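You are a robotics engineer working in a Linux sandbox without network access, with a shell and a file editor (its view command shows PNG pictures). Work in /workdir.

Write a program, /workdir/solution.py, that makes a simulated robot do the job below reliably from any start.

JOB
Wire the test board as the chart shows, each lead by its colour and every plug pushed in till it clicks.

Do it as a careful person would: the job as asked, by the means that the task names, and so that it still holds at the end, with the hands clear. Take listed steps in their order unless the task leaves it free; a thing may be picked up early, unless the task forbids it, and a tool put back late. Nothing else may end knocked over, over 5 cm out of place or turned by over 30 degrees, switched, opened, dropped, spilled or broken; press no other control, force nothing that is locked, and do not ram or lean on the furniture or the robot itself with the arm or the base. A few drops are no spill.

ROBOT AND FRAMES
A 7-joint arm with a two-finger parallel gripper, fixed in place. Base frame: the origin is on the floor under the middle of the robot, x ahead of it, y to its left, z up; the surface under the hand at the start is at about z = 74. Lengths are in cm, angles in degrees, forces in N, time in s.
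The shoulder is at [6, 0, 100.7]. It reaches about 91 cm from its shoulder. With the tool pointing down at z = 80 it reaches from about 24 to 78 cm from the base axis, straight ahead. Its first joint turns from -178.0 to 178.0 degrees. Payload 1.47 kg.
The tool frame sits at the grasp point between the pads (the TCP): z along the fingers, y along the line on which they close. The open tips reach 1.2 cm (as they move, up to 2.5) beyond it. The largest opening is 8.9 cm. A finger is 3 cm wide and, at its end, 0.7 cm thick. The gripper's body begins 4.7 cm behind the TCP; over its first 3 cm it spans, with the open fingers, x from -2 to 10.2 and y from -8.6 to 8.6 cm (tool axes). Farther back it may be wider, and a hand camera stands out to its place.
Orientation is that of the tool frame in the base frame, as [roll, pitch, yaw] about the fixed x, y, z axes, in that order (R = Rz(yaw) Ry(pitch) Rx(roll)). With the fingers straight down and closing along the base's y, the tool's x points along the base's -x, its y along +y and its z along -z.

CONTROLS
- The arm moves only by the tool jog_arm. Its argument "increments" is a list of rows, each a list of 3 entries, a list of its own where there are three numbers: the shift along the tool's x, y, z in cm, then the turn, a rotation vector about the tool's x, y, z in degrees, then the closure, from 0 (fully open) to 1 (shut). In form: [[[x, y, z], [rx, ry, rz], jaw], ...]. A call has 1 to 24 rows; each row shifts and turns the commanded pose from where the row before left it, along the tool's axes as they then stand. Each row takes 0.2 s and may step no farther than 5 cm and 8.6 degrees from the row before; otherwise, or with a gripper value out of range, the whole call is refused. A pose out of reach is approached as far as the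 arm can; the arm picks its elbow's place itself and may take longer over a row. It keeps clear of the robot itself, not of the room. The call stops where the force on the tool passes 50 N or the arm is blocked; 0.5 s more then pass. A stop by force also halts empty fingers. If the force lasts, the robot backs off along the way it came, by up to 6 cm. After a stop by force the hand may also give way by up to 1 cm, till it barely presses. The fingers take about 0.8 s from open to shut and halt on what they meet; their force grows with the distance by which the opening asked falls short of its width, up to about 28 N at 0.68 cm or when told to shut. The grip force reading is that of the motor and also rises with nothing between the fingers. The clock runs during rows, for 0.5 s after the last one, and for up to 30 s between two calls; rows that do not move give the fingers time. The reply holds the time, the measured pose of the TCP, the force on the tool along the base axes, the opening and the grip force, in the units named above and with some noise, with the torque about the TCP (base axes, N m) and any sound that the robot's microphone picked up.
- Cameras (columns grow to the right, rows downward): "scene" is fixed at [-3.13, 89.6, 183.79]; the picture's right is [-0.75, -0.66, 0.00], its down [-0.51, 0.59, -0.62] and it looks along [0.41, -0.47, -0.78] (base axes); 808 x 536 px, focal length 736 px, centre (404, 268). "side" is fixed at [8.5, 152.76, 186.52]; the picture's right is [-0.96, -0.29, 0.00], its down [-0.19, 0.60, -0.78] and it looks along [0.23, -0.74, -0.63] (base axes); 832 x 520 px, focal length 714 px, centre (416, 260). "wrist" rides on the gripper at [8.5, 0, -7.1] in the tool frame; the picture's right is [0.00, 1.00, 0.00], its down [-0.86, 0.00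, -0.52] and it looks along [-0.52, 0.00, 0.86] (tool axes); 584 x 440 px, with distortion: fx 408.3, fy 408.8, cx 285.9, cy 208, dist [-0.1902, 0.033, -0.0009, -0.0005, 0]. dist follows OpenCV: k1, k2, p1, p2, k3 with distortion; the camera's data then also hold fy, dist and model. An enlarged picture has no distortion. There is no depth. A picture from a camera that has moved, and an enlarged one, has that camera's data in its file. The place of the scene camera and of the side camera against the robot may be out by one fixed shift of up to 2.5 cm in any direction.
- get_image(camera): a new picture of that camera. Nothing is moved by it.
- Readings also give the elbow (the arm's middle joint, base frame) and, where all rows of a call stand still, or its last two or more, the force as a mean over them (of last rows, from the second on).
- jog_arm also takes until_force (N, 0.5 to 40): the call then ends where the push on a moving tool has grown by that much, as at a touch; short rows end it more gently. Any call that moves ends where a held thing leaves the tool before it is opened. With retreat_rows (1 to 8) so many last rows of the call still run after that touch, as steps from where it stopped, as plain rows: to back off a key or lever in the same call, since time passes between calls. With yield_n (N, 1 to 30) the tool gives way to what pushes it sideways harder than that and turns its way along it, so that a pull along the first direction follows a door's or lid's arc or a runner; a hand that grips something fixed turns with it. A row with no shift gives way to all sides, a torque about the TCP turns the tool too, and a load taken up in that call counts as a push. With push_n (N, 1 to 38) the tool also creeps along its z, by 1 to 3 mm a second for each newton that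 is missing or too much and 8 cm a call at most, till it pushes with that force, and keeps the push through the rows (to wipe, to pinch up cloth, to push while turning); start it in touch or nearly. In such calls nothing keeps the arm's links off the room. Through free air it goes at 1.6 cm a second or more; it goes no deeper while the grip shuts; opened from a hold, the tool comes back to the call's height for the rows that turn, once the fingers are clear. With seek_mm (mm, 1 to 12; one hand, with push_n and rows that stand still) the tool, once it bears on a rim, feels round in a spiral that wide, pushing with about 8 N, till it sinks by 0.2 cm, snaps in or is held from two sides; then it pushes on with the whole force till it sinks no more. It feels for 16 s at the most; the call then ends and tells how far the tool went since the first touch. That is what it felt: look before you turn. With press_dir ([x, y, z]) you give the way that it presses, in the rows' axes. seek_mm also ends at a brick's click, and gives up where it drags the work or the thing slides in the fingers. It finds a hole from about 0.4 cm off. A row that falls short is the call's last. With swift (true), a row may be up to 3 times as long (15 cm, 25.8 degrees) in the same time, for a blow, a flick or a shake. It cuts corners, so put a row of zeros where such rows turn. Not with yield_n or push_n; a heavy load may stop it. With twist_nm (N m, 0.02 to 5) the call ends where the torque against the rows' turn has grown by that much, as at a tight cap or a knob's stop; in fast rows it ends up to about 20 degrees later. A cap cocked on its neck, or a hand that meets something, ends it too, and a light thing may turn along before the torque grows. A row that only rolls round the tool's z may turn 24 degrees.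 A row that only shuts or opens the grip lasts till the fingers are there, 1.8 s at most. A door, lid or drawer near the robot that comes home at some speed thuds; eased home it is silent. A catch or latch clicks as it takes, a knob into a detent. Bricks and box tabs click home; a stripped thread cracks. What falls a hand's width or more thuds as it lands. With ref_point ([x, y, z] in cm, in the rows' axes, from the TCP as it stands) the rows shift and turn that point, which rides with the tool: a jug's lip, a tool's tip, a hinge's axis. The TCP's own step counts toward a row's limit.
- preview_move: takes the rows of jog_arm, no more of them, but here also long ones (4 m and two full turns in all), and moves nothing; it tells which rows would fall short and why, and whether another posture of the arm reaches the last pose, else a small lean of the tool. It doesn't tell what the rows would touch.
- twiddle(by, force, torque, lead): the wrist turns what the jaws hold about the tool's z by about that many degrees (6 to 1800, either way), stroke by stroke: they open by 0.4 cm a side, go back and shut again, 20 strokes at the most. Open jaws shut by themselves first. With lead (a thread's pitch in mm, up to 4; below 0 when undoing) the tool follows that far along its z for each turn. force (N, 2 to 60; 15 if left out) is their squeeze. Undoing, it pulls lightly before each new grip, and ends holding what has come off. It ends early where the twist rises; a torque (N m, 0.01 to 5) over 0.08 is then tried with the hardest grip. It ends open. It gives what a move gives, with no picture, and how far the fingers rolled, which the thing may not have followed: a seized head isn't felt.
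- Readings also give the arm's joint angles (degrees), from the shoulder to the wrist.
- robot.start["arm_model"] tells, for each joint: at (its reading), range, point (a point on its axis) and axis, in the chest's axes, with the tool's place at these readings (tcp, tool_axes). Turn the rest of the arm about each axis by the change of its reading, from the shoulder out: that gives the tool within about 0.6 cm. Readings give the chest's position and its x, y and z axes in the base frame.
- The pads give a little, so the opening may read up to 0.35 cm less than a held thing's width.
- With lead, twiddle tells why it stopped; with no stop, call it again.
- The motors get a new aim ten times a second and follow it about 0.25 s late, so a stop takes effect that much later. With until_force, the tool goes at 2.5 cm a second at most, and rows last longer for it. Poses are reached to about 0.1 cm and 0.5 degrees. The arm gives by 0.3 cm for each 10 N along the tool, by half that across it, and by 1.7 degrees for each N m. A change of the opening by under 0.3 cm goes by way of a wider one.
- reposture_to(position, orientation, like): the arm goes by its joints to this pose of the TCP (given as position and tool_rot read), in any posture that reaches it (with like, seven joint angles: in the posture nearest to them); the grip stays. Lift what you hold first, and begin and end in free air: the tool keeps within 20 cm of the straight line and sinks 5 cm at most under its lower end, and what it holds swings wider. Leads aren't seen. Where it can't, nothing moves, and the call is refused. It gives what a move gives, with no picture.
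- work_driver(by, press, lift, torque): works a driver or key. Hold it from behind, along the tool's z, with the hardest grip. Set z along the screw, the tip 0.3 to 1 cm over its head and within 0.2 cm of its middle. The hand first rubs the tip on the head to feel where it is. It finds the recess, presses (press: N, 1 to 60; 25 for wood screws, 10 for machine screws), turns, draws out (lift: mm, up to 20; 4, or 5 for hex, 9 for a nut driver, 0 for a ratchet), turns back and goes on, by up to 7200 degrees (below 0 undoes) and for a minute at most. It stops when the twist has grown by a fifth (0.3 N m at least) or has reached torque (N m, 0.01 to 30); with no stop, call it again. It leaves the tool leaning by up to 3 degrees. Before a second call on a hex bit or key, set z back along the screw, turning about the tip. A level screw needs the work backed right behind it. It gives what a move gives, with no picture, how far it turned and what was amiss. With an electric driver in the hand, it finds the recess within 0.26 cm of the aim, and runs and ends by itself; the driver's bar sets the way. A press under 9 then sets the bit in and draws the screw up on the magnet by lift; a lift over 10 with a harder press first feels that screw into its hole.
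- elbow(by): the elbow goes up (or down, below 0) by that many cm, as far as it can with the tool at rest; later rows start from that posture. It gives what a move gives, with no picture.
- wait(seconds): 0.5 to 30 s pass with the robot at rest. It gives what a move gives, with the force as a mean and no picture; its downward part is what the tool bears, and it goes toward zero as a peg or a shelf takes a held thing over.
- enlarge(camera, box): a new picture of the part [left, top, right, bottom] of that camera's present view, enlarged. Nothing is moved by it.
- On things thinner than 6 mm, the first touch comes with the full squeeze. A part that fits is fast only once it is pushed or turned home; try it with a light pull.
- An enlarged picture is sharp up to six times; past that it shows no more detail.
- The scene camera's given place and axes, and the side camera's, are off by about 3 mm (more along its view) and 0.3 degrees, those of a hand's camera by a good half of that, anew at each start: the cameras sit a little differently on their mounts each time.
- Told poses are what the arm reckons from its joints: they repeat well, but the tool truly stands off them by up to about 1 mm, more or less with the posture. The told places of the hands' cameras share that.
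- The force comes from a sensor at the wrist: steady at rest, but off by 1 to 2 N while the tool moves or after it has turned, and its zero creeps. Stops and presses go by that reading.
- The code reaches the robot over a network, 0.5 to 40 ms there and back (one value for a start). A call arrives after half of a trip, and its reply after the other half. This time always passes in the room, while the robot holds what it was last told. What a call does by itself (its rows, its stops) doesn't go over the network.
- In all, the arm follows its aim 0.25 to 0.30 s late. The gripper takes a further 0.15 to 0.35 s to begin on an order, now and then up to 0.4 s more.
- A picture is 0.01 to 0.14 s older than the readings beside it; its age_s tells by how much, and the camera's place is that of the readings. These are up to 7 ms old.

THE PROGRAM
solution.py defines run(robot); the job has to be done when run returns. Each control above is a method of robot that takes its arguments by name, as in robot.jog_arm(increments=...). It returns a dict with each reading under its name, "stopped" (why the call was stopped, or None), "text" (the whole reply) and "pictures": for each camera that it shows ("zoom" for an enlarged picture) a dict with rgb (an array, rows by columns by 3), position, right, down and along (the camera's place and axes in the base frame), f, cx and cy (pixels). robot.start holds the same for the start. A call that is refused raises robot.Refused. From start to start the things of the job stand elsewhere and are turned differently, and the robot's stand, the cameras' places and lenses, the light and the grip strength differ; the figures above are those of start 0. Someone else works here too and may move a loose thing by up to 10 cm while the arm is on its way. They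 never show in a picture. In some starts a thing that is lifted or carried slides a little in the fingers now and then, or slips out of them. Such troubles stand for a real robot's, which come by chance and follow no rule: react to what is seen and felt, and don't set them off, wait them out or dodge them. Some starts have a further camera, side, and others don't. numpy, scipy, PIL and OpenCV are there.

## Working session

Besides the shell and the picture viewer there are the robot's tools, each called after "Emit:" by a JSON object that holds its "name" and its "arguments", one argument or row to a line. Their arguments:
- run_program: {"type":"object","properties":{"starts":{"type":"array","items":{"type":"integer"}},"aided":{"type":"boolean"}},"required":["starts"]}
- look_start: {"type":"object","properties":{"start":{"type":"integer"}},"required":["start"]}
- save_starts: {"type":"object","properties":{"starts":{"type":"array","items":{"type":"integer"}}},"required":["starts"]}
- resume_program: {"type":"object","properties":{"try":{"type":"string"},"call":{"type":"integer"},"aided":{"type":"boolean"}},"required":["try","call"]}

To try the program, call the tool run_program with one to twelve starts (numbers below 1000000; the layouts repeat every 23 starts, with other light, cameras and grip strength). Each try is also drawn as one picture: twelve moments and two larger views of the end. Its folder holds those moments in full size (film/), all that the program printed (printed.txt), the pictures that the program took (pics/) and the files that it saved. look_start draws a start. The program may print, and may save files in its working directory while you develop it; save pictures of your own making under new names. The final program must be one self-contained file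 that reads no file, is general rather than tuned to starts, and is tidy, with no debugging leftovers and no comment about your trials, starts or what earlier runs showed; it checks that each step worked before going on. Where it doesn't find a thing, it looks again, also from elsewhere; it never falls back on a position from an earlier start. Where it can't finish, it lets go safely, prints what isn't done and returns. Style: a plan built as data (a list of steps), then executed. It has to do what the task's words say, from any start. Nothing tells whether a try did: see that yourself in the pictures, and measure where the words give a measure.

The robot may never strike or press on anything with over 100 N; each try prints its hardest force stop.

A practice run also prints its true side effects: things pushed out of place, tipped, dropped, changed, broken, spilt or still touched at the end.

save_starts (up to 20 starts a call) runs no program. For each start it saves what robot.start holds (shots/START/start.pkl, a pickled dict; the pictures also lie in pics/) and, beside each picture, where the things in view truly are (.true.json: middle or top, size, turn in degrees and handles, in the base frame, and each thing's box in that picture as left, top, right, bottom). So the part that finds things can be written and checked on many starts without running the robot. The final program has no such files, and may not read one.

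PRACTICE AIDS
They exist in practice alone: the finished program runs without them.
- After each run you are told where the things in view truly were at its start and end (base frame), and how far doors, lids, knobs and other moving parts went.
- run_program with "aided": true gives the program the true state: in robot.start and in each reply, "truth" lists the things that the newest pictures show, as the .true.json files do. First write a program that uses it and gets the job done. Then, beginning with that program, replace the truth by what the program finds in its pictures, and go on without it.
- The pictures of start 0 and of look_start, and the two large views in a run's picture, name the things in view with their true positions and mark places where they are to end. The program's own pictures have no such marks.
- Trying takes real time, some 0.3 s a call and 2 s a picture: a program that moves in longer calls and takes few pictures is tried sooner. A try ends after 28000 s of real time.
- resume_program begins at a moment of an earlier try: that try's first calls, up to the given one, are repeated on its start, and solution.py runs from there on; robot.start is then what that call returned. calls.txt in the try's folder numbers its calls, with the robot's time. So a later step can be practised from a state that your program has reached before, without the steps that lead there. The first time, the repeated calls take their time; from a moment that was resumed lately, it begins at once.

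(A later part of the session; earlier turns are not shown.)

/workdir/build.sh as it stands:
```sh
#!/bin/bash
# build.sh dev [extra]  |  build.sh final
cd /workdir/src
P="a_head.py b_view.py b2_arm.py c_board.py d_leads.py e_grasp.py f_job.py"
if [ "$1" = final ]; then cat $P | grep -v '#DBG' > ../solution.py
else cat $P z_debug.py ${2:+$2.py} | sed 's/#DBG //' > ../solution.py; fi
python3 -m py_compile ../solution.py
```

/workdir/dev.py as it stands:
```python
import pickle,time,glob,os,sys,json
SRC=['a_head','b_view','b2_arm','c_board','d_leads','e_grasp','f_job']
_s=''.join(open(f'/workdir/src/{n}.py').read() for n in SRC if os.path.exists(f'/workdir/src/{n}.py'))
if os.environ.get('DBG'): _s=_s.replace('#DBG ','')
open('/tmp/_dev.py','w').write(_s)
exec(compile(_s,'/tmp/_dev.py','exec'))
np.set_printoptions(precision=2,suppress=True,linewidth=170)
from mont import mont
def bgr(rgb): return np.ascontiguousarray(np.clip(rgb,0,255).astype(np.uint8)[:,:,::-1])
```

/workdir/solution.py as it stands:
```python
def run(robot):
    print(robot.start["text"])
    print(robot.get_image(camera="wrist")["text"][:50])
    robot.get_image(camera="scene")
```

Emit:
{"name": "resume_program", "arguments": {
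  "try": "030_start464",
  "call": 298
}}

```text
start 464: the program ran to its end; ended at 718 s after 2 calls; force stops 1, the hardest at 50 N; side effects: tb green lead b is still touched; tb yellow lead is still touched; picture: runs/037_start464/film.png
truly, at the start (base frame, cm): yellow lead middle [44.0, 34.7, 74.3]; yellow plug middle [43.8, 55.2, 74.7], turned -95.0 degrees; yellow plug middle [44.2, 14.2, 74.7], turned -78.0 degrees; white lead middle [49.5, 27.5, 74.3]; white plug middle [48.9, 48.0, 74.7], turned -86.0 degrees; white plug middle [50.1, 7.1, 74.7], turned -94.0 degrees; red lead middle [55.3, 19.3, 74.3]; red plug middle [52.8, 39.7, 74.7], turned -82.0 degrees; red plug middle [57.8, -1.0, 74.7], turned -90.0 degrees; green lead middle [60.2, 39.7, 74.4]; green plug middle [62.8, 59.9, 74.7], turned -59.0 degrees; green plug middle [61.1, 19.4, 74.7], turned -81.0 degrees; blue lead middle [60.8, 30.5, 74.3]; blue plug middle [62.3, 50.9, 74.7], turned -131.0 degrees; blue plug middle [59.5, 10.1, 74.7], turned -92.0 degrees; test board middle [69.6, 26.2, 81.5], turned -89.0 degrees
truly, at the end (base frame, cm): yellow lead middle [55.9, 26.0, 75.7]; yellow plug middle [63.8, 38.0, 77.9], turned 36.0 degrees; yellow plug middle [64.4, 14.3, 78.0], turned 69.0 degrees; white lead middle [55.1, 13.2, 75.9]; white plug middle [64.2, 24.5, 78.0], turned 96.0 degrees; red lead middle [54.1, 39.5, 76.4]; red plug middle [64.1, 29.0, 78.0], turned 91.0 degrees; red plug middle [63.6, 49.6, 78.0], turned 94.0 degrees; green lead middle [58.2, 35.4, 74.3]; green plug middle [61.5, 55.5, 74.7], turned 139.0 degrees; green plug middle [59.2, 15.2, 74.8], turned 18.0 degrees; blue lead middle [53.3, 37.9, 76.0]; blue plug middle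 [64.0, 33.5, 78.0], turned -46.0 degrees; blue plug middle [63.8, 43.6, 78.0], turned 99.0 degrees; test board middle [69.7, 26.2, 81.5], turned -89.0 degrees; wiring chart middle [85.3, 27.0, 97.3], turned -90.0 degrees
time: 717.5
position: [58.19, 16.24, 78.01]
tool_rot: [-172.9, -12.2, -88.7]
contact_force: [-2.0, -0.2, 5.3]
mean force: [-0.06, 0.03, 1.37]
ft_torque: [0.0, 0.02, 0.01]
opening: 0.32
grasp_force: 25.7
joint angles: [24.5, 28.5, -3.7, 112.7, -20.0, 37.8, 125.0]
elbow: [23.1, 7.4, 123.9]
joints allow a turn about the tool's z of: [100.0, -320.0]
chest position: [-0.02, 0.01, 100.7]
chest axes: [[1.0, 0.0, 0.0001], [0.0, 1.0, 0.0], [-0.0001, 0.0, 1.0]]
stops so far: 1, the hardest at 50 N
stopped in row 1: the force on the tool passed its limit at 50 N (the readings are from after the stop); the commanded pose is now the measured one
taken
```

```bash
cd /workdir; cp solution_v8_final.py solution.py; ls runs/030_start460/pics/*zoom.png | tr '\n' ' '; echo; ls runs/030_start464/pics/*zoom.png | tr '\n' ' '; echo; ls runs/034_start460/pics runs/035_start460/pics runs/036_start464/pics runs/037_start464/pics; cat mont.py; cat tv.py | head -40
```

```text
runs/030_start460/pics/032_zoom.png runs/030_start460/pics/066_zoom.png runs/030_start460/pics/101_zoom.png runs/030_start460/pics/133_zoom.png runs/030_start460/pics/161_zoom.png runs/030_start460/pics/192_zoom.png runs/030_start460/pics/238_zoom.png runs/030_start460/pics/268_zoom.png runs/030_start460/pics/311_zoom.png runs/030_start460/pics/341_zoom.png runs/030_start460/pics/365_zoom.png runs/030_start460/pics/411_zoom.png 
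runs/030_start464/pics/032_zoom.png runs/030_start464/pics/067_zoom.png runs/030_start464/pics/100_zoom.png runs/030_start464/pics/145_zoom.png runs/030_start464/pics/198_zoom.png runs/030_start464/pics/241_zoom.png runs/030_start464/pics/269_zoom.png runs/030_start464/pics/310_zoom.png runs/030_start464/pics/337_zoom.png runs/030_start464/pics/363_zoom.png runs/030_start464/pics/402_zoom.png 
runs/034_start460/pics:
137_wrist.json
137_wrist.png
138_scene.json
138_scene.png

runs/035_start460/pics:
139_wrist.json
139_wrist.png
140_scene.json
140_scene.png

runs/036_start464/pics:
342_wrist.json
342_wrist.png
343_scene.json
343_scene.png

runs/037_start464/pics:
344_wrist.json
344_wrist.png
345_scene.json
345_scene.png
import sys,cv2,numpy as np
def mont(files,out,cols,scale=1.0):
    ims=[cv2.imread(f) if isinstance(f,str) else f for f in files]
    ims=[cv2.resize(i,None,fx=scale,fy=scale,interpolation=cv2.INTER_AREA if scale<1 else cv2.INTER_CUBIC) for i in ims]
    h=max(i.shape[0] for i in ims);w=max(i.shape[1] for i in ims)
    rows=(len(ims)+cols-1)//cols
    M=np.zeros((rows*h,cols*w,3),np.uint8)
    for k,i in enumerate(ims):
        M[k//cols*h:k//cols*h+i.shape[0],k%cols*w:k%cols*w+i.shape[1]]=i
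    cv2.imwrite(out,M)
if __name__=='__main__':
    mont(sys.argv[4:],sys.argv[1],int(sys.argv[2]),float(sys.argv[3]))
"""Top views of each survey of a final-build run: tv.py RUN out t0 t1"""
from dev import *
from PIL import Image
def load_pic(run,n,name='wrist'):
    d=json.load(open(f'{run}/pics/{n:03d}_{name}.json')); d['rgb']=np.array(Image.open(f'{run}/pics/{n:03d}_{name}.png').convert('RGB')); return d
def calls(run): return [(int(l.split()[0]),float(l.split()[1]),l.split()[3]) for l in open(run+'/calls.txt')]
def surveys(run):
    ks=sorted(int(os.path.basename(f).split('_')[0]) for f in glob.glob(run+'/pics/*_wrist.png'))[1:]
    C=[c for c in calls(run) if c[2]=='get_image']; G=[]
    for c,k in zip(C,ks):
        if G and c[0]-G[-1][-1][0][0]<=2: G[-1].append((c,k))
        else: G.append([(c,k)])
    return G
def frame_of(run):
    s=[load_pic(run,0,'scene')]; _,f=match_block_tops([View(s[0])],Pose(np.array([6,0,74.])),90,1.0,np.arange(-180,180,4))
    g=surveys(run)[0][:4]; P=[load_pic(run,k) for _,k in g]
    f=f@match_block_tops([View(p,f) for p in P],Pose(),11,0.35,np.arange(-18,18.1,1.0))[1]
    return f@fit_board([View(p,f) for p in P[1:]],find_sockets,10.)[1]
def top(run,f,g,k=7):
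    P=grid(np.arange(4,-30,-1/k),np.arange(50,-50,-1/k),[0.3])[:,:,0]; im=np.zeros(P.shape[:2]+(3,),np.float32); best=np.full(P.shape[:2],1e9)
    mount=Pose(np.array([8.5,0,-7.1]),np.array([[0,1,0],[-.856,0,-.517],[-.517,0,.856]]).T)
    for _,n in g:
        v=View(load_pic(run,n),f); tool=v.camera@mount.inverse()
        hand=cv2.dilate(np.uint8(v.cover([tool.apply(p) for p in hand_parts(0.)[:6]])),np.ones((15,15)))
        d=np.linalg.norm(P-v.camera.p,axis=-1); d[v.sample(hand,P,1.)>0]=1e9; m=d<best; best[m]=d[m]; im[m]=v.colours(P[m],0)
    im=bgr(im); cv2.putText(im,'%s call %d t%.0f'%(run[-3:],g[-1][0][0],g[-1][0][1]),(5,20),0,.6,(0,0,255),2)
    for x in (-10,-20): cv2.line(im,(0,int((4-x)*k)),(12,int((4-x)*k)),(0,0,0),2)
    return im
if __name__=='__main__':
    run=sys.argv[1]; f=frame_of(run); t0,t1=map(float,sys.argv[3:5])
    I=[top(run,f,g) for g in surveys(run)[1:] if t0<=g[-1][0][1]<=t1 and len(g)>2]
    if len(I)%2: I.append(0*I[0])
    cv2.imwrite(sys.argv[2],np.vstack([np.hstack(I[i:i+2]) for i in range(0,len(I),2)]))
```

```bash
cd /workdir; python3 mont.py v/fs.jpg 3 0.9 runs/030_start460/pics/133_zoom.png runs/034_start460/pics/137_wrist.png runs/035_start460/pics/139_wrist.png runs/030_start464/pics/337_zoom.png runs/036_start464/pics/342_wrist.png runs/037_start464/pics/344_wrist.png
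```

```text
(no output)
```

View /workdir/v/fs.jpg

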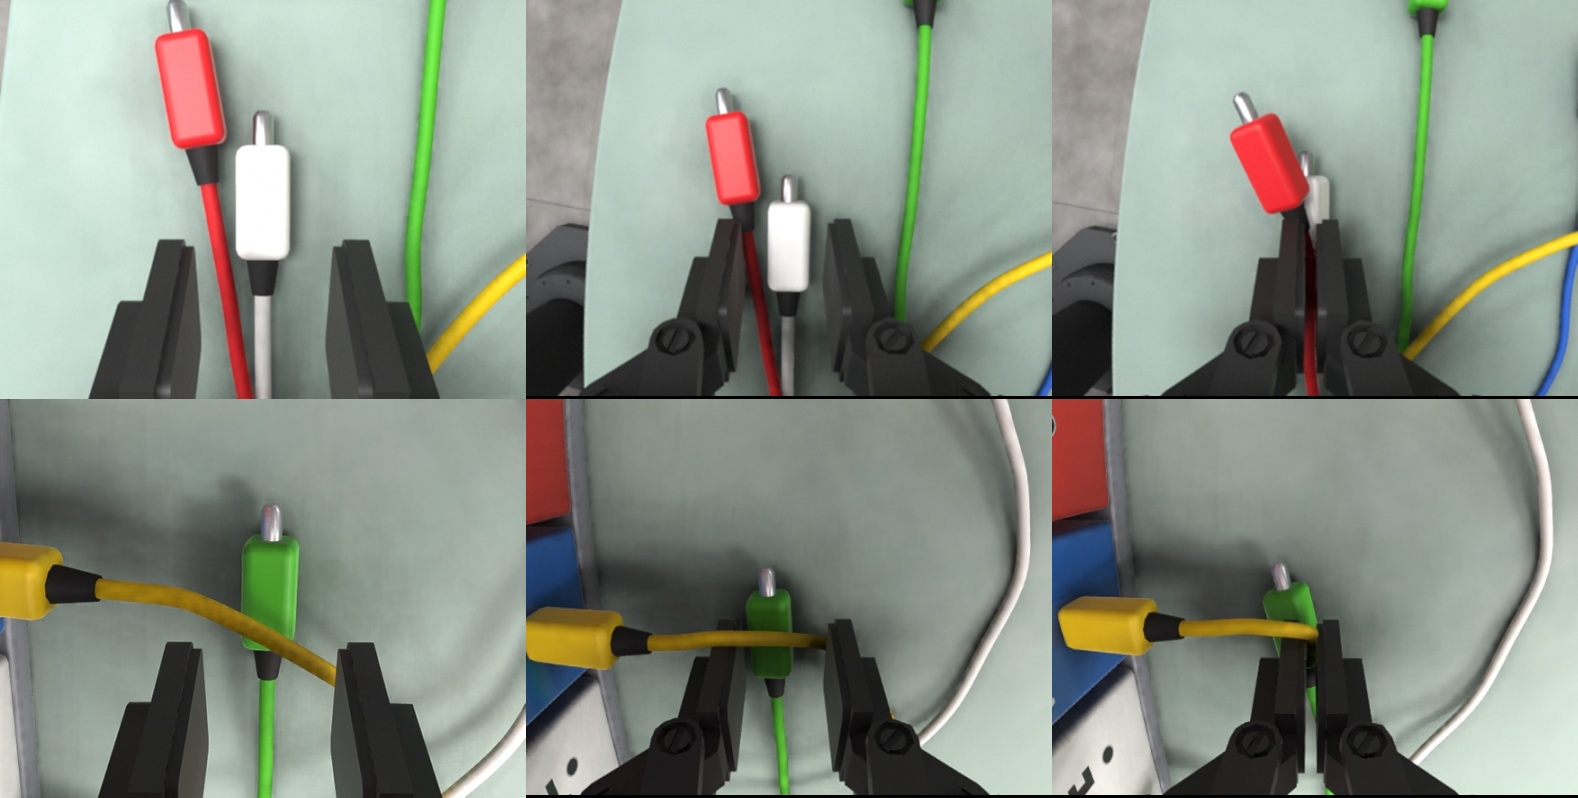

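```bash
cd /workdir; cat > solution.py <<'E'
def run(robot):
    r = robot.jog_arm(increments=[[[0,0,0],[0,0,0],1.0]], yield_n=8)
    print(r["text"])
    robot.get_image(camera="wrist")
E
```

```text
(no output)
```

Emit:
{"name": "resume_program", "arguments": {
  "try": "030_start460",
  "call": 110
}}

```text
start 460: the program ran to its end; ended at 249 s after 2 calls; force stops 0; side effects: tb white lead a is still touched; tb red lead is still touched; picture: runs/038_start460/film.png
truly, at the start (base frame, cm): yellow lead middle [42.3, 19.7, 74.3]; yellow plug middle [40.7, 40.1, 74.7], turned -91.0 degrees; yellow plug middle [43.9, -0.7, 74.7], turned -74.0 degrees; white lead middle [43.5, 42.6, 74.3]; white plug middle [41.7, 63.0, 74.7], turned -79.0 degrees; white plug middle [45.3, 22.2, 74.7], turned -94.0 degrees; red lead middle [47.6, 24.6, 74.3]; red plug middle [42.0, 44.0, 74.7], turned -81.0 degrees; red plug middle [49.2, 4.3, 74.7], turned -116.0 degrees; green lead middle [49.3, 31.9, 74.3]; green plug middle [47.4, 52.3, 74.7], turned -33.0 degrees; green plug middle [51.3, 11.5, 74.7], turned -112.0 degrees; blue lead middle [56.4, 29.0, 74.3]; blue plug middle [55.7, 49.5, 74.7], turned -104.0 degrees; blue plug middle [57.2, 8.6, 74.7], turned -79.0 degrees; test board middle [65.6, 32.0, 81.5], turned -90.0 degrees
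truly, at the end (base frame, cm): yellow lead middle [51.0, 32.2, 76.2]; yellow plug middle [60.2, 44.0, 78.0], turned -85.0 degrees; yellow plug middle [60.2, 20.4, 78.0], turned 91.0 degrees; white lead middle [48.9, 22.6, 75.4]; white plug middle [44.2, 42.1, 74.8], turned 2.0 degrees; white plug middle [60.2, 8.4, 78.0], turned 141.0 degrees; red lead middle [47.1, 24.4, 74.5]; red plug middle [42.1, 44.1, 74.8], turned -65.0 degrees; red plug middle [49.2, 4.2, 74.7], turned -36.0 degrees; green lead middle [49.3, 31.9, 74.3]; green plug middle [47.4, 52.3, 74.7], turned -33.0 degrees; green plug middle [51.3, 11.5, 74.7], turned -112.0 degrees; blue lead middle [56.4, 29.0, 74.3]; blue plug middle [55.7, 49.5, 74.7], turned -104.0 degrees; blue plug middle [57.2, 8.6, 74.7], turned -79.0 degrees; test board middle [65.7, 32.0, 81.5], turned -90.0 degrees
time: 249.1
position: [44.19, 40.17, 77.31]
tool_rot: [179.6, -28.0, 98.1]
contact_force: [0.9, -1.4, 6.6]
ft_torque: [0.01, 0.03, -0.03]
opening: 1.52
grasp_force: 27.5
joint angles: [34.5, 27.6, 8.4, 119.8, 50.6, 24.8, -101.6]
elbow: [20.5, 10.92, 124.29]
joints allow a turn about the tool's z of: [290.0, -150.0]
chest position: [-0.02, -0.01, 100.7]
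chest axes: [[1.0, 0.0, 0.0001], [0.0, 1.0, 0.0001], [-0.0001, -0.0001, 1.0]]
```

Emit:
{"name": "resume_program", "arguments": {
  "try": "030_start464",
  "call": 297
}}

```text
start 464: the program ran to its end; ended at 718 s after 2 calls; force stops 1, the hardest at 50 N; side effects: tb green lead b is still touched; tb yellow lead is still touched; picture: runs/039_start464/film.png
truly, at the start (base frame, cm): yellow lead middle [44.0, 34.7, 74.3]; yellow plug middle [43.8, 55.2, 74.7], turned -95.0 degrees; yellow plug middle [44.2, 14.2, 74.7], turned -78.0 degrees; white lead middle [49.5, 27.5, 74.3]; white plug middle [48.9, 48.0, 74.7], turned -86.0 degrees; white plug middle [50.1, 7.1, 74.7], turned -94.0 degrees; red lead middle [55.3, 19.3, 74.3]; red plug middle [52.8, 39.7, 74.7], turned -82.0 degrees; red plug middle [57.8, -1.0, 74.7], turned -90.0 degrees; green lead middle [60.2, 39.7, 74.4]; green plug middle [62.8, 59.9, 74.7], turned -59.0 degrees; green plug middle [61.1, 19.4, 74.7], turned -81.0 degrees; blue lead middle [60.8, 30.5, 74.3]; blue plug middle [62.3, 50.9, 74.7], turned -131.0 degrees; blue plug middle [59.5, 10.1, 74.7], turned -92.0 degrees; test board middle [69.6, 26.2, 81.5], turned -89.0 degrees
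truly, at the end (base frame, cm): yellow lead middle [55.9, 26.0, 75.7]; yellow plug middle [63.8, 38.0, 77.9], turned 36.0 degrees; yellow plug middle [64.4, 14.3, 78.0], turned 67.0 degrees; white lead middle [55.1, 13.2, 75.9]; white plug middle [64.2, 24.5, 78.0], turned 96.0 degrees; red lead middle [54.1, 39.5, 76.4]; red plug middle [64.1, 29.0, 78.0], turned 91.0 degrees; red plug middle [63.6, 49.6, 78.0], turned 94.0 degrees; green lead middle [58.2, 35.4, 74.3]; green plug middle [61.5, 55.5, 74.7], turned 147.0 degrees; green plug middle [59.2, 15.2, 74.8], turned 18.0 degrees; blue lead middle [53.3, 37.9, 76.0]; blue plug middle [64.0, 33.5, 78.0], turned -46.0 degrees; blue plug middle [63.8, 43.6, 78.0], turned 99.0 degrees; test board middle [69.7, 26.2, 81.5], turned -89.0 degrees; wiring chart middle [85.3, 27.0, 97.3], turned -90.0 degrees
time: 717.5
position: [58.19, 16.23, 78.01]
tool_rot: [-172.9, -12.2, -88.7]
contact_force: [-2.1, -0.1, 5.4]
ft_torque: [-0.02, 0.02, 0.0]
opening: 0.32
grasp_force: 25.9
joint angles: [24.5, 28.5, -3.7, 112.7, -20.0, 37.8, 125.0]
elbow: [23.1, 7.38, 123.89]
joints allow a turn about the tool's z of: [100.0, -320.0]
chest position: [-0.02, 0.01, 100.7]
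chest axes: [[1.0, 0.0, 0.0001], [0.0, 1.0, 0.0], [-0.0001, 0.0, 1.0]]
stops so far: 1, the hardest at 50 N
stopped in row 1: the force on the tool passed its limit at 50 N (the readings are from after the stop); the commanded pose is now the measured one
```

```bash
cd /workdir; cat > solution.py <<'E'
def show(r): print(r["time"], r["position"], r["contact_force"], r["opening"], r["grasp_force"], r["stopped"])
def run(robot):
    for o in (1.2, 0.85, 0):
        show(robot.jog_arm(increments=[[[0,0,0],[0,0,0],1-o/8.9]], yield_n=5))
    robot.get_image(camera="wrist")
E
```

```text
(no output)
```

Emit:
{"name": "resume_program", "arguments": {
  "try": "030_start460",
  "call": 110
}}

```text
start 460: the program ran to its end; ended at 251 s after 4 calls; force stops 0; side effects: tb red lead is still touched; picture: runs/040_start460/film.png
truly, at the start (base frame, cm): yellow lead middle [42.3, 19.7, 74.3]; yellow plug middle [40.7, 40.1, 74.7], turned -91.0 degrees; yellow plug middle [43.9, -0.7, 74.7], turned -74.0 degrees; white lead middle [43.5, 42.6, 74.3]; white plug middle [41.7, 63.0, 74.7], turned -79.0 degrees; white plug middle [45.3, 22.2, 74.7], turned -94.0 degrees; red lead middle [47.6, 24.6, 74.3]; red plug middle [42.0, 44.0, 74.7], turned -81.0 degrees; red plug middle [49.2, 4.3, 74.7], turned -116.0 degrees; green lead middle [49.3, 31.9, 74.3]; green plug middle [47.4, 52.3, 74.7], turned -33.0 degrees; green plug middle [51.3, 11.5, 74.7], turned -112.0 degrees; blue lead middle [56.4, 29.0, 74.3]; blue plug middle [55.7, 49.5, 74.7], turned -104.0 degrees; blue plug middle [57.2, 8.6, 74.7], turned -79.0 degrees; test board middle [65.6, 32.0, 81.5], turned -90.0 degrees
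truly, at the end (base frame, cm): yellow lead middle [51.1, 32.1, 76.0]; yellow plug middle [60.2, 44.0, 78.0], turned -84.0 degrees; yellow plug middle [60.2, 20.4, 78.0], turned 91.0 degrees; white lead middle [48.7, 21.1, 75.3]; white plug middle [48.7, 40.3, 75.2], turned 8.0 degrees; white plug middle [60.2, 8.4, 78.0], turned 125.0 degrees; red lead middle [46.7, 24.7, 74.7]; red plug middle [43.8, 44.9, 74.7], turned -60.0 degrees; red plug middle [49.6, 4.4, 74.7], turned -90.0 degrees; green lead middle [49.3, 31.9, 74.3]; green plug middle [47.4, 52.3, 74.7], turned -53.0 degrees; green plug middle [51.3, 11.5, 74.7], turned -101.0 degrees; blue lead middle [56.4, 29.0, 74.3]; blue plug middle [55.7, 49.5, 74.7], turned -104.0 degrees; blue plug middle [57.2, 8.6, 74.7], turned -79.0 degrees; test board middle [65.7, 32.0, 81.5], turned -90.0 degrees
248.5 [43.97, 40.2, 76.97] [0.1, 0.1, 2.1] 1.55 11.1 None
249.8 [43.94, 40.21, 76.99] [0.2, 0.1, 1.5] 1.49 17.0 stopped in row 1: the held thing left the tool; the commanded pose is now the measured one
251.4 [44.06, 40.04, 76.95] [0.0, 0.0, 0.0] 0.31 27.9 stopped in row 1: the held thing left the tool; the commanded pose is now the measured one
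```

Emit:
{"name": "resume_program", "arguments": {
  "try": "030_start464",
  "call": 297
}}

```text
start 464: the program ran to its end; ended at 720 s after 4 calls; force stops 1, the hardest at 50 N; side effects: tb yellow lead is still touched; picture: runs/041_start464/film.png
truly, at the start (base frame, cm): yellow lead middle [44.0, 34.7, 74.3]; yellow plug middle [43.8, 55.2, 74.7], turned -95.0 degrees; yellow plug middle [44.2, 14.2, 74.7], turned -78.0 degrees; white lead middle [49.5, 27.5, 74.3]; white plug middle [48.9, 48.0, 74.7], turned -86.0 degrees; white plug middle [50.1, 7.1, 74.7], turned -94.0 degrees; red lead middle [55.3, 19.3, 74.3]; red plug middle [52.8, 39.7, 74.7], turned -82.0 degrees; red plug middle [57.8, -1.0, 74.7], turned -90.0 degrees; green lead middle [60.2, 39.7, 74.4]; green plug middle [62.8, 59.9, 74.7], turned -59.0 degrees; green plug middle [61.1, 19.4, 74.7], turned -81.0 degrees; blue lead middle [60.8, 30.5, 74.3]; blue plug middle [62.3, 50.9, 74.7], turned -131.0 degrees; blue plug middle [59.5, 10.1, 74.7], turned -92.0 degrees; test board middle [69.6, 26.2, 81.5], turned -89.0 degrees
truly, at the end (base frame, cm): yellow lead middle [56.0, 26.1, 75.7]; yellow plug middle [63.8, 38.0, 77.9], turned 36.0 degrees; yellow plug middle [64.4, 14.3, 78.0], turned 78.0 degrees; white lead middle [55.1, 13.2, 75.9]; white plug middle [64.2, 24.5, 78.0], turned 97.0 degrees; red lead middle [54.1, 39.5, 76.4]; red plug middle [64.1, 29.0, 78.0], turned 91.0 degrees; red plug middle [63.6, 49.6, 78.0], turned 94.0 degrees; green lead middle [58.3, 35.4, 74.3]; green plug middle [61.5, 55.5, 74.7], turned -31.0 degrees; green plug middle [59.6, 15.3, 74.7], turned -164.0 degrees; blue lead middle [53.3, 37.9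, 76.0]; blue plug middle [64.0, 33.5, 78.0], turned -45.0 degrees; blue plug middle [63.8, 43.6, 78.0], turned 99.0 degrees; test board middle [69.7, 26.2, 81.5], turned -89.0 degrees; wiring chart middle [85.3, 27.0, 97.3], turned -90.0 degrees
717.2 [58.17, 16.19, 77.88] [-0.6, 0.0, 3.9] 1.24 1.3 stopped in row 1: the force on the tool passed its limit at 50 N (the readings are from after the stop); the commanded pose is now the measured one
719.0 [58.18, 16.3, 78.09] [-0.6, 0.1, 1.1] 1.07 0.1 stopped in row 1: the held thing left the tool; the commanded pose is now the measured one
720.4 [58.21, 16.32, 78.08] [0.3, 0.2, 0.1] 0.32 28.4 None
```

```bash
cd /workdir; ./build.sh final; cmp solution.py solution_v8_final.py && echo "v8 final restored"; python3 -c "print([s%23 for s in (461,465,467,468,471,472,476,477,478,479,482,705)])"
```

```text
v8 final restored
[1, 5, 7, 8, 11, 12, 16, 17, 18, 19, 22, 15]
```

Emit:
{"name": "run_program", "arguments": {
  "starts": [461,465,467,468,471,472,476,477,478,479,482,705]
}}

```text
start 461: the program ran to its end; ended at 1037 s after 436 calls; force stops 0; side effects: none; picture: runs/042_start461/film.png
truly, at the start (base frame, cm): yellow lead middle [18.9, 47.6, 74.3]; yellow plug middle [-1.2, 44.3, 74.7], turned 18.0 degrees; yellow plug middle [38.7, 52.5, 74.7], turned 35.0 degrees; white lead middle [14.2, 48.4, 74.4]; white plug middle [-6.1, 47.6, 74.7], turned -55.0 degrees; white plug middle [34.5, 48.2, 74.7], turned 3.0 degrees; red lead middle [6.8, 51.0, 74.4]; red plug middle [-13.6, 52.4, 74.7], turned 82.0 degrees; red plug middle [27.1, 48.5, 74.9], turned -98.0 degrees; green lead middle [0.1, 56.2, 74.3]; green plug middle [-20.3, 55.2, 74.7], turned 5.0 degrees; green plug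 middle [20.6, 57.2, 74.7], turned -3.0 degrees; blue lead middle [16.3, 61.4, 74.3]; blue plug middle [-4.2, 62.0, 74.7], turned -18.0 degrees; blue plug middle [36.7, 60.9, 74.7], turned 8.0 degrees
truly, at the end (base frame, cm): yellow lead middle [8.6, 54.5, 76.1]; yellow plug middle [-2.4, 63.5, 78.0], turned 176.0 degrees; yellow plug middle [21.1, 63.7, 78.0], turned -103.0 degrees; white lead middle [22.3, 54.2, 76.6]; white plug middle [11.1, 63.6, 78.0], turned -177.0 degrees; white plug middle [33.2, 63.8, 78.1], turned 66.0 degrees; red lead middle [-3.5, 53.6, 76.7]; red plug middle [-14.0, 63.4, 78.0], turned 14.0 degrees; red plug middle [6.6, 63.6, 78.0], turned -163.0 degrees; green lead middle [21.5, 53.2, 75.9]; green plug middle [15.6, 63.7, 78.0], turned 11.0 degrees; green plug middle [27.2, 63.8, 78.0], turned -52.0 degrees; blue lead middle [-3.1, 52.8, 76.1]; blue plug middle [2.1, 63.5, 78.0], turned 168.0 degrees; blue plug middle [-8.0, 63.4, 78.0], turned -146.0 degrees; cool pack middle [53.5, 65.2, 74.8], turned 0.0 degrees
The board is wired as the chart shows.

start 465: the program ran to its end; ended at 1033 s after 419 calls; force stops 0; side effects: none; picture: runs/042_start465/film.png
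truly, at the start (base frame, cm): yellow lead middle [40.2, 13.5, 74.3]; yellow plug middle [39.1, 33.9, 74.7], turned -93.0 degrees; yellow plug middle [41.2, -7.0, 74.7], turned -76.0 degrees; white lead middle [43.8, 21.5, 74.3]; white plug middle [44.9, 42.0, 74.7], turned -91.0 degrees; white plug middle [42.8, 1.1, 74.7], turned -99.0 degrees; red lead middle [50.3, 27.9, 74.3]; red plug middle [50.9, 48.4, 74.7], turned -92.0 degrees; red plug middle [49.6, 7.5, 74.7], turned -97.0 degrees; green lead middle [53.1, 14.7, 74.3]; green plug middle [53.7, 35.1, 74.7], turned -90.0 degrees; green plug middle [52.6, -5.8, 74.7], turned -98.0 degrees; blue lead middle [56.8, 14.5, 74.3]; blue plug middle [56.8, 35.0, 74.7], turned -105.0 degrees; blue plug middle [56.8, -6.0, 74.7], turned -82.0 degrees; test board middle [64.2, 16.3, 81.5], turned -90.0 degrees
truly, at the end (base frame, cm): yellow lead middle [49.7, 16.6, 75.9]; yellow plug middle [58.8, 28.3, 78.0], turned -60.0 degrees; yellow plug middle [58.8, 4.8, 78.0], turned 178.0 degrees; white lead middle [49.2, 3.7, 76.5]; white plug middle [58.8, 14.8, 78.0], turned 36.0 degrees; white plug middle [58.8, -7.3, 78.0], turned -103.0 degrees; red lead middle [48.9, 29.5, 76.4]; red plug middle [58.8, 19.4, 77.9], turned -4.0 degrees; red plug middle [58.8, 40.0, 78.0], turned 79.0 degrees; green lead middle [48.0, 4.6, 75.9]; green plug middle [58.7, -1.2, 78.0], turned -81.0 degrees; green plug middle [58.8, 10.3, 78.0], turned 142.0 degrees; blue lead middle [48.1, 29.2, 76.0]; blue plug middle [58.8, 34.0, 78.0], turned -64.0 degrees; blue plug middle [58.7, 23.8, 78.0], turned 87.0 degrees; cool pack middle [60.2, -28.5, 74.8], turned -90.0 degrees
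Starting over with the blue lead: the fingers shut to 2.02 cm on the blue plug
The board is wired as the chart shows.

start 467: the program ran to its end; ended at 881 s after 364 calls; force stops 0; side effects: none; picture: runs/042_start467/film.png
truly, at the start (base frame, cm): yellow lead middle [46.0, 16.7, 74.3]; yellow plug middle [45.9, 37.2, 74.7], turned -95.0 degrees; yellow plug middle [46.1, -3.8, 74.7], turned -78.0 degrees; white lead middle [50.0, 19.0, 74.3]; white plug middle [50.4, 39.4, 74.7], turned -89.0 degrees; white plug middle [49.5, -1.5, 74.7], turned -97.0 degrees; red lead middle [53.4, 2.0, 74.4]; red plug middle [52.2, 22.3, 74.7], turned 7.0 degrees; red plug middle [56.1, -18.2, 74.7], turned 158.0 degrees; green lead middle [54.5, 5.8, 74.3]; green plug middle [57.8, 26.0, 74.7], turned -108.0 degrees; green plug middle [51.5, -14.3, 74.7], turned -111.0 degrees; blue lead middle [60.4, 12.3, 74.3]; blue plug middle [60.6, 32.8, 74.7], turned -107.0 degrees; blue plug middle [60.1, -8.1, 74.7], turned -81.0 degrees; test board middle [69.1, 14.8, 81.5], turned -90.0 degrees
truly, at the end (base frame, cm): yellow lead middle [54.5, 14.8, 75.9]; yellow plug middle [63.7, 26.9, 78.0], turned -7.0 degrees; yellow plug middle [63.6, 3.3, 77.9], turned -132.0 degrees; white lead middle [54.2, 2.5, 76.0]; white plug middle [63.6, 13.3, 78.0], turned 50.0 degrees; white plug middle [63.5, -8.7, 78.0], turned -92.0 degrees; red lead middle [53.8, 28.1, 76.4]; red plug middle [63.6, 17.9, 78.0], turned -101.0 degrees; red plug middle [63.7, 38.4, 77.9], turned 124.0 degrees; green lead middle [52.9, 3.2, 76.0]; green plug middle [63.5, -2.7, 78.0], turned -72.0 degrees; green plug middle [63.6, 8.9, 78.0], turned 90.0 degrees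; blue lead middle [53.1, 28.2, 75.9]; blue plug middle [63.7, 32.5, 78.0], turned -8.0 degrees; blue plug middle [63.7, 22.3, 78.0], turned 98.0 degrees; pan buffer middle [58.7, 57.5, 75.5], turned 180.0 degrees
The board is wired as the chart shows.

start 468: the program ran to its end; ended at 1035 s after 442 calls; force stops 0; side effects: none; picture: runs/042_start468/film.png
truly, at the start (base frame, cm): yellow lead middle [43.8, 15.1, 74.3]; yellow plug middle [42.9, 35.6, 74.7], turned -73.0 degrees; yellow plug middle [44.6, -5.3, 74.7], turned -58.0 degrees; white lead middle [44.4, 32.0, 74.3]; white plug middle [42.6, 52.4, 74.7], turned -96.0 degrees; white plug middle [45.4, 11.6, 74.7], turned -110.0 degrees; red lead middle [49.9, 17.1, 74.3]; red plug middle [49.6, 37.5, 74.7], turned -90.0 degrees; red plug middle [50.2, -3.4, 74.7], turned -94.0 degrees; green lead middle [55.0, 39.6, 74.3]; green plug middle [56.0, 60.1, 74.7], turned -91.0 degrees; green plug middle [54.1, 19.2, 74.7], turned -99.0 degrees; blue lead middle [56.1, 28.4, 74.3]; blue plug middle [56.8, 48.8, 74.7], turned -108.0 degrees; blue plug middle [55.5, 7.9, 74.7], turned -83.0 degrees
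truly, at the end (base frame, cm): yellow lead middle [49.5, 29.3, 76.6]; yellow plug middle [58.2, 17.2, 77.9], turned -29.0 degrees; yellow plug middle [59.1, 40.8, 78.0], turned 70.0 degrees; white lead middle [48.7, 16.5, 76.5]; white plug middle [58.6, 27.3, 78.0], turned -76.0 degrees; white plug middle [57.8, 5.2, 78.0], turned 134.0 degrees; red lead middle [49.4, 42.5, 76.3]; red plug middle [58.8, 31.8, 78.0], turned 80.0 degrees; red plug middle [59.6, 52.4, 78.0], turned 96.0 degrees; green lead middle [47.6, 17.6, 75.9]; green plug middle [58.0, 11.2, 78.0], turned 61.0 degrees; green plug middle [58.4, 22.8, 78.0], turned 153.0 degrees; blue lead middle [48.6, 42.5, 75.8]; blue plug middle [59.4, 46.4, 78.0], turned -88.0 degrees; blue plug middle [58.9, 36.3, 77.9], turned -92.0 degrees; pan buffer middle [53.7, 72.5, 75.5], turned 180.0 degrees
Starting over with the green lead: the fingers met something beside the plug
Starting over with the green lead: the fingers met something beside the plug
The board is wired as the chart shows.

start 471: the program ran to its end; ended at 1051 s after 401 calls; force stops 0; side effects: none; picture: runs/042_start471/film.png
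truly, at the start (base frame, cm): yellow lead middle [43.9, 6.9, 74.4]; yellow plug middle [40.8, 27.1, 74.7], turned 140.0 degrees; yellow plug middle [47.1, -13.3, 74.7], turned 19.0 degrees; white lead middle [44.3, 18.7, 74.3]; white plug middle [43.5, 39.1, 74.7], turned -86.0 degrees; white plug middle [44.3, -1.6, 74.7], turned 180.0 degrees; red lead middle [49.5, 19.5, 74.3]; red plug middle [50.0, 40.0, 74.7], turned -92.0 degrees; red plug middle [49.1, -1.0, 74.7], turned -96.0 degrees; green lead middle [53.1, 31.5, 74.3]; green plug middle [54.3, 51.9, 74.7], turned -91.0 degrees; green plug middle [51.8, 11.0, 74.7], turned -99.0 degrees; blue lead middle [55.2, 22.9, 74.3]; blue plug middle [55.4, 43.3, 74.7], turned -107.0 degrees; blue plug middle [55.0, 2.4, 74.7], turned -81.0 degrees; test board middle [64.3, 19.6, 81.5], turned -89.0 degrees
truly, at the end (base frame, cm): yellow lead middle [49.7, 19.6, 76.0]; yellow plug middle [58.6, 31.5, 78.0], turned -46.0 degrees; yellow plug middle [59.0, 7.9, 78.0], turned 128.0 degrees; white lead middle [49.6, 6.8, 76.5]; white plug middle [58.8, 18.0, 78.1], turned -162.0 degrees; white plug middle [59.3, -4.1, 78.0], turned -74.0 degrees; red lead middle [48.9, 34.5, 76.6]; red plug middle [58.7, 22.5, 78.0], turned 81.0 degrees; red plug middle [58.4, 43.1, 78.0], turned 108.0 degrees; green lead middle [48.6, 8.1, 75.9]; green plug middle [58.9, 13.5, 78.0], turned 72.0 degrees; green plug middle [59.2, 1.9, 78.0], turned 109.0 degrees; blue lead middle [47.9, 31.9, 76.0]; blue plug middle [58.7, 27.0, 78.0], turned -34.0 degrees; blue plug middle [58.5, 37.1, 78.0], turned 99.0 degrees; pan buffer middle [53.7, 67.5, 75.5], turned 180.0 degrees
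The board is wired as the chart shows.

start 472: the program ran to its end; ended at 819 s after 347 calls; force stops 0; side effects: none; picture: runs/042_start472/film.png
truly, at the start (base frame, cm): yellow lead middle [39.8, 28.5, 74.3]; yellow plug middle [40.8, 49.0, 74.7], turned -98.0 degrees; yellow plug middle [38.9, 8.1, 74.7], turned -81.0 degrees; white lead middle [45.0, 34.0, 74.3]; white plug middle [44.8, 54.4, 74.7], turned -88.0 degrees; white plug middle [45.1, 13.5, 74.7], turned -96.0 degrees; red lead middle [50.0, 25.8, 74.3]; red plug middle [49.3, 46.3, 74.7], turned -95.0 degrees; red plug middle [51.0, 5.4, 74.7], turned -94.0 degrees; green lead middle [52.0, 36.6, 74.3]; green plug middle [52.6, 57.1, 74.7], turned 57.0 degrees; green plug middle [52.4, 16.2, 74.7], turned 166.0 degrees; blue lead middle [55.6, 24.9, 74.3]; blue plug middle [56.3, 45.4, 74.7], turned -108.0 degrees; blue plug middle [54.9, 4.5, 74.7], turned -82.0 degrees
truly, at the end (base frame, cm): yellow lead middle [50.1, 34.1, 75.9]; yellow plug middle [59.4, 45.7, 78.0], turned -75.0 degrees; yellow plug middle [58.8, 22.1, 78.0], turned 117.0 degrees; white lead middle [49.2, 21.4, 76.4]; white plug middle [58.5, 10.1, 77.9], turned 49.0 degrees; white plug middle [59.1, 32.2, 78.0], turned 152.0 degrees; red lead middle [49.6, 47.5, 76.4]; red plug middle [59.2, 36.8, 78.0], turned -94.0 degrees; red plug middle [59.7, 57.3, 78.0], turned -94.0 degrees; green lead middle [48.3, 22.1, 75.9]; green plug middle [58.9, 27.7, 78.0], turned 43.0 degrees; green plug middle [58.6, 16.1, 78.0], turned 101.0 degrees; blue lead middle [48.7, 46.2, 76.0]; blue plug middle [59.2, 41.2, 78.0], turned 90.0 degrees; blue plug middle [59.6, 51.3, 78.0], turned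 90.0 degrees; pan buffer middle [53.7, 77.5, 75.5], turned 180.0 degrees
The board is wired as the chart shows.

start 476: the program ran to its end; ended at 915 s after 380 calls; force stops 0; side effects: none; picture: runs/042_start476/film.png
truly, at the start (base frame, cm): yellow lead middle [44.3, -18.8, 74.3]; yellow plug middle [59.1, -4.6, 74.7], turned -142.0 degrees; yellow plug middle [29.6, -33.0, 74.7], turned -125.0 degrees; white lead middle [53.9, -17.9, 74.3]; white plug middle [69.0, -4.1, 74.7], turned -136.0 degrees; white plug middle [38.8, -31.7, 74.7], turned -144.0 degrees; red lead middle [46.7, -28.6, 74.3]; red plug middle [62.0, -15.0, 74.7], turned -139.0 degrees; red plug middle [31.3, -42.2, 74.7], turned -143.0 degrees; green lead middle [58.3, -24.5, 74.3]; green plug middle [73.9, -11.3, 74.7], turned -138.0 degrees; green plug middle [42.6, -37.7, 74.7], turned -146.0 degrees; blue lead middle [51.2, -38.0, 74.3]; blue plug middle [64.8, -22.6, 74.7], turned -148.0 degrees; blue plug middle [37.8, -53.4, 74.7], turned -122.0 degrees; test board middle [64.2, -33.5, 81.5], turned -135.0 degrees
truly, at the end (base frame, cm): yellow lead middle [54.1, -23.0, 76.1]; yellow plug middle [68.8, -21.2, 78.0], turned -108.0 degrees; yellow plug middle [52.2, -37.9, 78.0], turned 168.0 degrees; white lead middle [44.7, -31.8, 76.4]; white plug middle [43.7, -46.4, 78.0], turned -31.0 degrees; white plug middle [59.3, -30.8, 78.0], turned 93.0 degrees; red lead middle [62.8, -13.3, 76.3]; red plug middle [62.4, -27.6, 78.1], turned 103.0 degrees; red plug middle [77.0, -12.9, 77.9], turned 123.0 degrees; green lead middle [44.8, -30.5, 75.9]; green plug middle [56.1, -33.9, 78.0], turned -62.0 degrees; green plug middle [47.9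, -42.2, 78.0], turned 158.0 degrees; blue lead middle [61.8, -13.2, 75.9]; blue plug middle [72.8, -17.2, 78.0], turned -61.0 degrees; blue plug middle [65.6, -24.4, 78.0], turned 80.0 degrees; cool pack middle [26.0, -66.3, 74.8], turned -135.0 degrees
Starting over with the white lead: the white plug is not where it was seen
The board is wired as the chart shows.

start 477: the program ran to its end; ended at 904 s after 381 calls; force stops 0; side effects: none; picture: runs/042_start477/film.png
truly, at the start (base frame, cm): yellow lead middle [46.4, 6.4, 74.3]; yellow plug middle [47.0, 26.9, 74.7], turned -165.0 degrees; yellow plug middle [45.5, -14.1, 74.7], turned -11.0 degrees; white lead middle [48.3, 28.7, 74.3]; white plug middle [44.6, 48.8, 74.7], turned -71.0 degrees; white plug middle [51.0, 8.5, 74.7], turned -91.0 degrees; red lead middle [54.5, 10.6, 74.4]; red plug middle [52.9, 31.0, 74.7], turned 39.0 degrees; red plug middle [55.1, -9.7, 74.7], turned -159.0 degrees; green lead middle [54.6, 13.1, 74.3]; green plug middle [57.9, 33.2, 74.7], turned -121.0 degrees; green plug middle [49.8, -6.8, 74.7], turned 170.0 degrees; blue lead middle [60.3, 13.2, 74.3]; blue plug middle [61.2, 33.6, 74.7], turned -109.0 degrees; blue plug middle [59.3, -7.3, 74.7], turned -84.0 degrees
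truly, at the end (base frame, cm): yellow lead middle [54.9, 17.6, 75.9]; yellow plug middle [64.2, 29.3, 77.9], turned -17.0 degrees; yellow plug middle [63.8, 5.7, 78.0], turned -127.0 degrees; white lead middle [54.5, 5.0, 75.9]; white plug middle [64.1, 15.8, 78.0], turned 43.0 degrees; white plug middle [63.6, -6.3, 78.0], turned -172.0 degrees; red lead middle [54.8, 30.8, 75.8]; red plug middle [64.6, 40.9, 78.0], turned -72.0 degrees; red plug middle [64.2, 20.3, 78.0], turned 166.0 degrees; green lead middle [53.2, 5.9, 76.0]; green plug middle [63.7, -0.3, 78.0], turned 27.0 degrees; green plug middle [64.0, 11.3, 78.0], turned -122.0 degrees; blue lead middle [53.6, 30.2, 76.0]; blue plug middle [64.2, 24.8, 78.0], turned -128.0 degrees; blue plug middle [64.4, 34.9, 77.9], turned 160.0 degrees; pan buffer middle [58.7, 62.5, 75.5], turned 180.0 degrees
The board is wired as the chart shows.

start 478: the program ran to its end; ended at 895 s after 359 calls; force stops 0; side effects: none; picture: runs/042_start478/film.png
truly, at the start (base frame, cm): yellow lead middle [40.0, 11.3, 74.3]; yellow plug middle [40.6, 31.7, 74.7], turned -98.0 degrees; yellow plug middle [39.3, -9.2, 74.7], turned -81.0 degrees; white lead middle [45.1, 22.5, 74.3]; white plug middle [45.2, 43.0, 74.7], turned -88.0 degrees; white plug middle [44.9, 2.1, 74.7], turned -96.0 degrees; red lead middle [48.7, 28.8, 74.3]; red plug middle [49.3, 49.3, 74.7], turned -92.0 degrees; red plug middle [48.1, 8.4, 74.7], turned -97.0 degrees; green lead middle [55.1, 26.5, 74.3]; green plug middle [57.1, 46.9, 74.7], turned -81.0 degrees; green plug middle [53.1, 6.1, 74.7], turned -151.0 degrees; blue lead middle [57.4, 18.6, 74.3]; blue plug middle [57.7, 39.1, 74.7], turned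 166.0 degrees; blue plug middle [57.8, -1.9, 74.7], turned 41.0 degrees; test board middle [64.4, 20.0, 81.5], turned -90.0 degrees
truly, at the end (base frame, cm): yellow lead middle [49.8, 20.3, 75.9]; yellow plug middle [58.9, 32.0, 77.9], turned -14.0 degrees; yellow plug middle [59.0, 8.4, 78.0], turned -138.0 degrees; white lead middle [49.5, 7.3, 76.3]; white plug middle [59.0, -3.6, 78.0], turned 74.0 degrees; white plug middle [59.0, 18.5, 78.0], turned 93.0 degrees; red lead middle [49.0, 33.3, 76.5]; red plug middle [58.9, 23.0, 77.9], turned 29.0 degrees; red plug middle [58.9, 43.6, 78.0], turned 71.0 degrees; green lead middle [48.9, 7.9, 75.8]; green plug middle [58.9, 14.0, 78.0], turned 81.0 degrees; green plug middle [59.0, 2.4, 78.0], turned 156.0 degrees; blue lead middle [48.2, 32.9, 76.1]; blue plug middle [58.9, 37.6, 78.0], turned -90.0 degrees; blue plug middle [58.9, 27.5, 78.0], turned -89.0 degrees; cool pack middle [60.2, -23.5, 74.8], turned -90.0 degrees
The board is wired as the chart shows.

start 479: the program ran to its end; ended at 969 s after 372 calls; force stops 0; side effects: none; picture: runs/042_start479/film.png
truly, at the start (base frame, cm): yellow lead middle [38.9, -18.1, 74.3]; yellow plug middle [54.4, -4.8, 74.7], turned -145.0 degrees; yellow plug middle [23.4, -31.5, 74.7], turned -128.0 degrees; white lead middle [47.8, -15.2, 74.3]; white plug middle [62.1, -0.5, 74.7], turned -132.0 degrees; white plug middle [33.5, -29.9, 74.7], turned -140.0 degrees; red lead middle [39.0, -30.5, 74.3]; red plug middle [54.3, -16.9, 74.7], turned -139.0 degrees; red plug middle [23.7, -44.1, 74.7], turned -143.0 degrees; green lead middle [53.7, -18.8, 74.3]; green plug middle [67.9, -4.0, 74.7], turned -132.0 degrees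; green plug middle [39.6, -33.7, 74.7], turned -140.0 degrees; blue lead middle [56.1, -23.6, 74.3]; blue plug middle [70.1, -8.5, 74.7], turned -149.0 degrees; blue plug middle [42.2, -38.6, 74.7], turned -124.0 degrees; test board middle [58.1, -32.5, 81.5], turned -136.0 degrees
truly, at the end (base frame, cm): yellow lead middle [48.3, -21.7, 75.9]; yellow plug middle [63.0, -20.3, 78.0], turned -68.0 degrees; yellow plug middle [45.9, -36.6, 77.9], turned 111.0 degrees; white lead middle [38.7, -30.3, 76.4]; white plug middle [53.2, -29.7, 78.0], turned -126.0 degrees; white plug middle [37.2, -44.9, 78.0], turned 172.0 degrees; red lead middle [57.2, -12.4, 76.4]; red plug middle [71.4, -12.3, 78.0], turned -145.0 degrees; red plug middle [56.5, -26.5, 78.0], turned -148.0 degrees; green lead middle [38.7, -28.9, 75.9]; green plug middle [50.0, -32.7, 78.0], turned -137.0 degrees; green plug middle [41.6, -40.8, 78.0], turned 45.0 degrees; blue lead middle [56.1, -12.2, 75.9]; blue plug middle [67.1, -16.4, 78.0], turned -136.0 degrees; blue plug middle [59.7, -23.4, 78.0], turned -136.0 degrees; pan buffer middle [82.2, 6.2, 75.5], turned 135.0 degrees
The board is wired as the chart shows.

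start 482: the program ran to its end; ended at 1083 s after 423 calls; force stops 0; side effects: none; picture: runs/042_start482/film.png
truly, at the start (base frame, cm): yellow lead middle [41.0, 1.4, 74.3]; yellow plug middle [40.8, 21.9, 74.7], turned -95.0 degrees; yellow plug middle [41.3, -19.1, 74.7], turned -78.0 degrees; white lead middle [43.3, 21.6, 74.3]; white plug middle [42.7, 42.1, 74.7], turned -86.0 degrees; white plug middle [44.0, 1.1, 74.7], turned -94.0 degrees; red lead middle [48.0, 8.2, 74.3]; red plug middle [48.2, 28.7, 74.7], turned -91.0 degrees; red plug middle [47.7, -12.3, 74.7], turned -95.0 degrees; green lead middle [50.5, 17.5, 74.3]; green plug middle [49.1, 38.0, 74.7], turned -84.0 degrees; green plug middle [52.0, -2.9, 74.7], turned -92.0 degrees; blue lead middle [57.0, 6.6, 74.3]; blue plug middle [56.8, 27.1, 74.7], turned -106.0 degrees; blue plug middle [57.3, -13.9, 74.7], turned -80.0 degrees; test board middle [64.3, 12.6, 81.5], turned -89.0 degrees
truly, at the end (base frame, cm): yellow lead middle [49.7, 12.6, 75.9]; yellow plug middle [58.6, 24.5, 78.0], turned -6.0 degrees; yellow plug middle [59.0, 1.0, 77.9], turned 128.0 degrees; white lead middle [49.7, 0.0, 76.4]; white plug middle [58.9, 11.0, 78.0], turned 87.0 degrees; white plug middle [59.4, -11.1, 78.0], turned 75.0 degrees; red lead middle [49.0, 25.6, 75.8]; red plug middle [58.4, 36.1, 78.0], turned -71.0 degrees; red plug middle [58.8, 15.5, 78.0], turned -116.0 degrees; green lead middle [49.0, 1.4, 75.8]; green plug middle [59.0, 6.6, 78.0], turned 34.0 degrees; green plug middle [59.3, -5.1, 78.0], turned -172.0 degrees; blue lead middle [47.9, 25.1, 76.0]; blue plug middle [58.7, 20.0, 78.0], turned -117.0 degrees; blue plug middle [58.5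, 30.1, 77.9], turned 144.0 degrees; pan buffer middle [53.7, 57.5, 75.5], turned 180.0 degrees
Starting over with the red lead: the lead caught on something
Starting over with the blue lead: the fingers met something beside the plug
The board is wired as the chart shows.

start 705: the program ran to its end; ended at 902 s after 385 calls; force stops 0; side effects: none; picture: runs/042_start705/film.png
truly, at the start (base frame, cm): yellow lead middle [52.4, 5.8, 74.6]; yellow plug middle [65.7, 21.2, 74.9], turned -47.0 degrees; yellow plug middle [38.5, -9.2, 74.7], turned 137.0 degrees; white lead middle [58.8, 12.6, 74.4]; white plug middle [73.0, 27.4, 74.7], turned 151.0 degrees; white plug middle [44.8, -2.2, 75.3], turned -17.0 degrees; red lead middle [56.8, 1.0, 74.5]; red plug middle [75.2, 8.7, 75.0], turned 109.0 degrees; red plug middle [43.0, -13.2, 74.7], turned -32.0 degrees; green lead middle [63.1, 5.7, 74.3]; green plug middle [76.3, 21.3, 74.7], turned -123.0 degrees; green plug middle [50.3, -10.3, 74.7], turned -156.0 degrees; blue lead middle [62.8, -1.2, 74.3]; blue plug middle [77.8, 12.8, 74.7], turned 43.0 degrees; blue plug middle [47.9, -15.2, 74.7], turned -20.0 degrees; test board middle [70.7, -5.6, 81.5], turned -137.0 degrees
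truly, at the end (base frame, cm): yellow lead middle [61.1, 5.0, 76.4]; yellow plug middle [75.7, 6.6, 78.0], turned 151.0 degrees; yellow plug middle [58.6, -9.5, 78.0], turned 95.0 degrees; white lead middle [51.5, -3.3, 75.9]; white plug middle [49.8, -17.8, 78.0], turned -60.0 degrees; white plug middle [65.9, -2.6, 78.0], turned -145.0 degrees; red lead middle [69.6, 14.1, 75.9]; red plug middle [69.2, 0.5, 78.0], turned 160.0 degrees; red plug middle [84.2, 14.6, 78.0], turned -138.0 degrees; green lead middle [50.9, -2.1, 76.1]; green plug middle [54.1, -13.7, 78.0], turned 168.0 degrees; green plug middle [62.6, -5.7, 78.0], turned -138.0 degrees; blue lead middle [68.9, 14.7, 76.2]; blue plug middle [79.8, 10.5, 78.0], turned -111.0 degrees; blue plug middle [72.5, 3.6, 78.0], turned 1.0 degrees; cool pack middle [36.6, -34.4, 74.8], turned -135.0 degrees
The board is wired as the chart shows.
```

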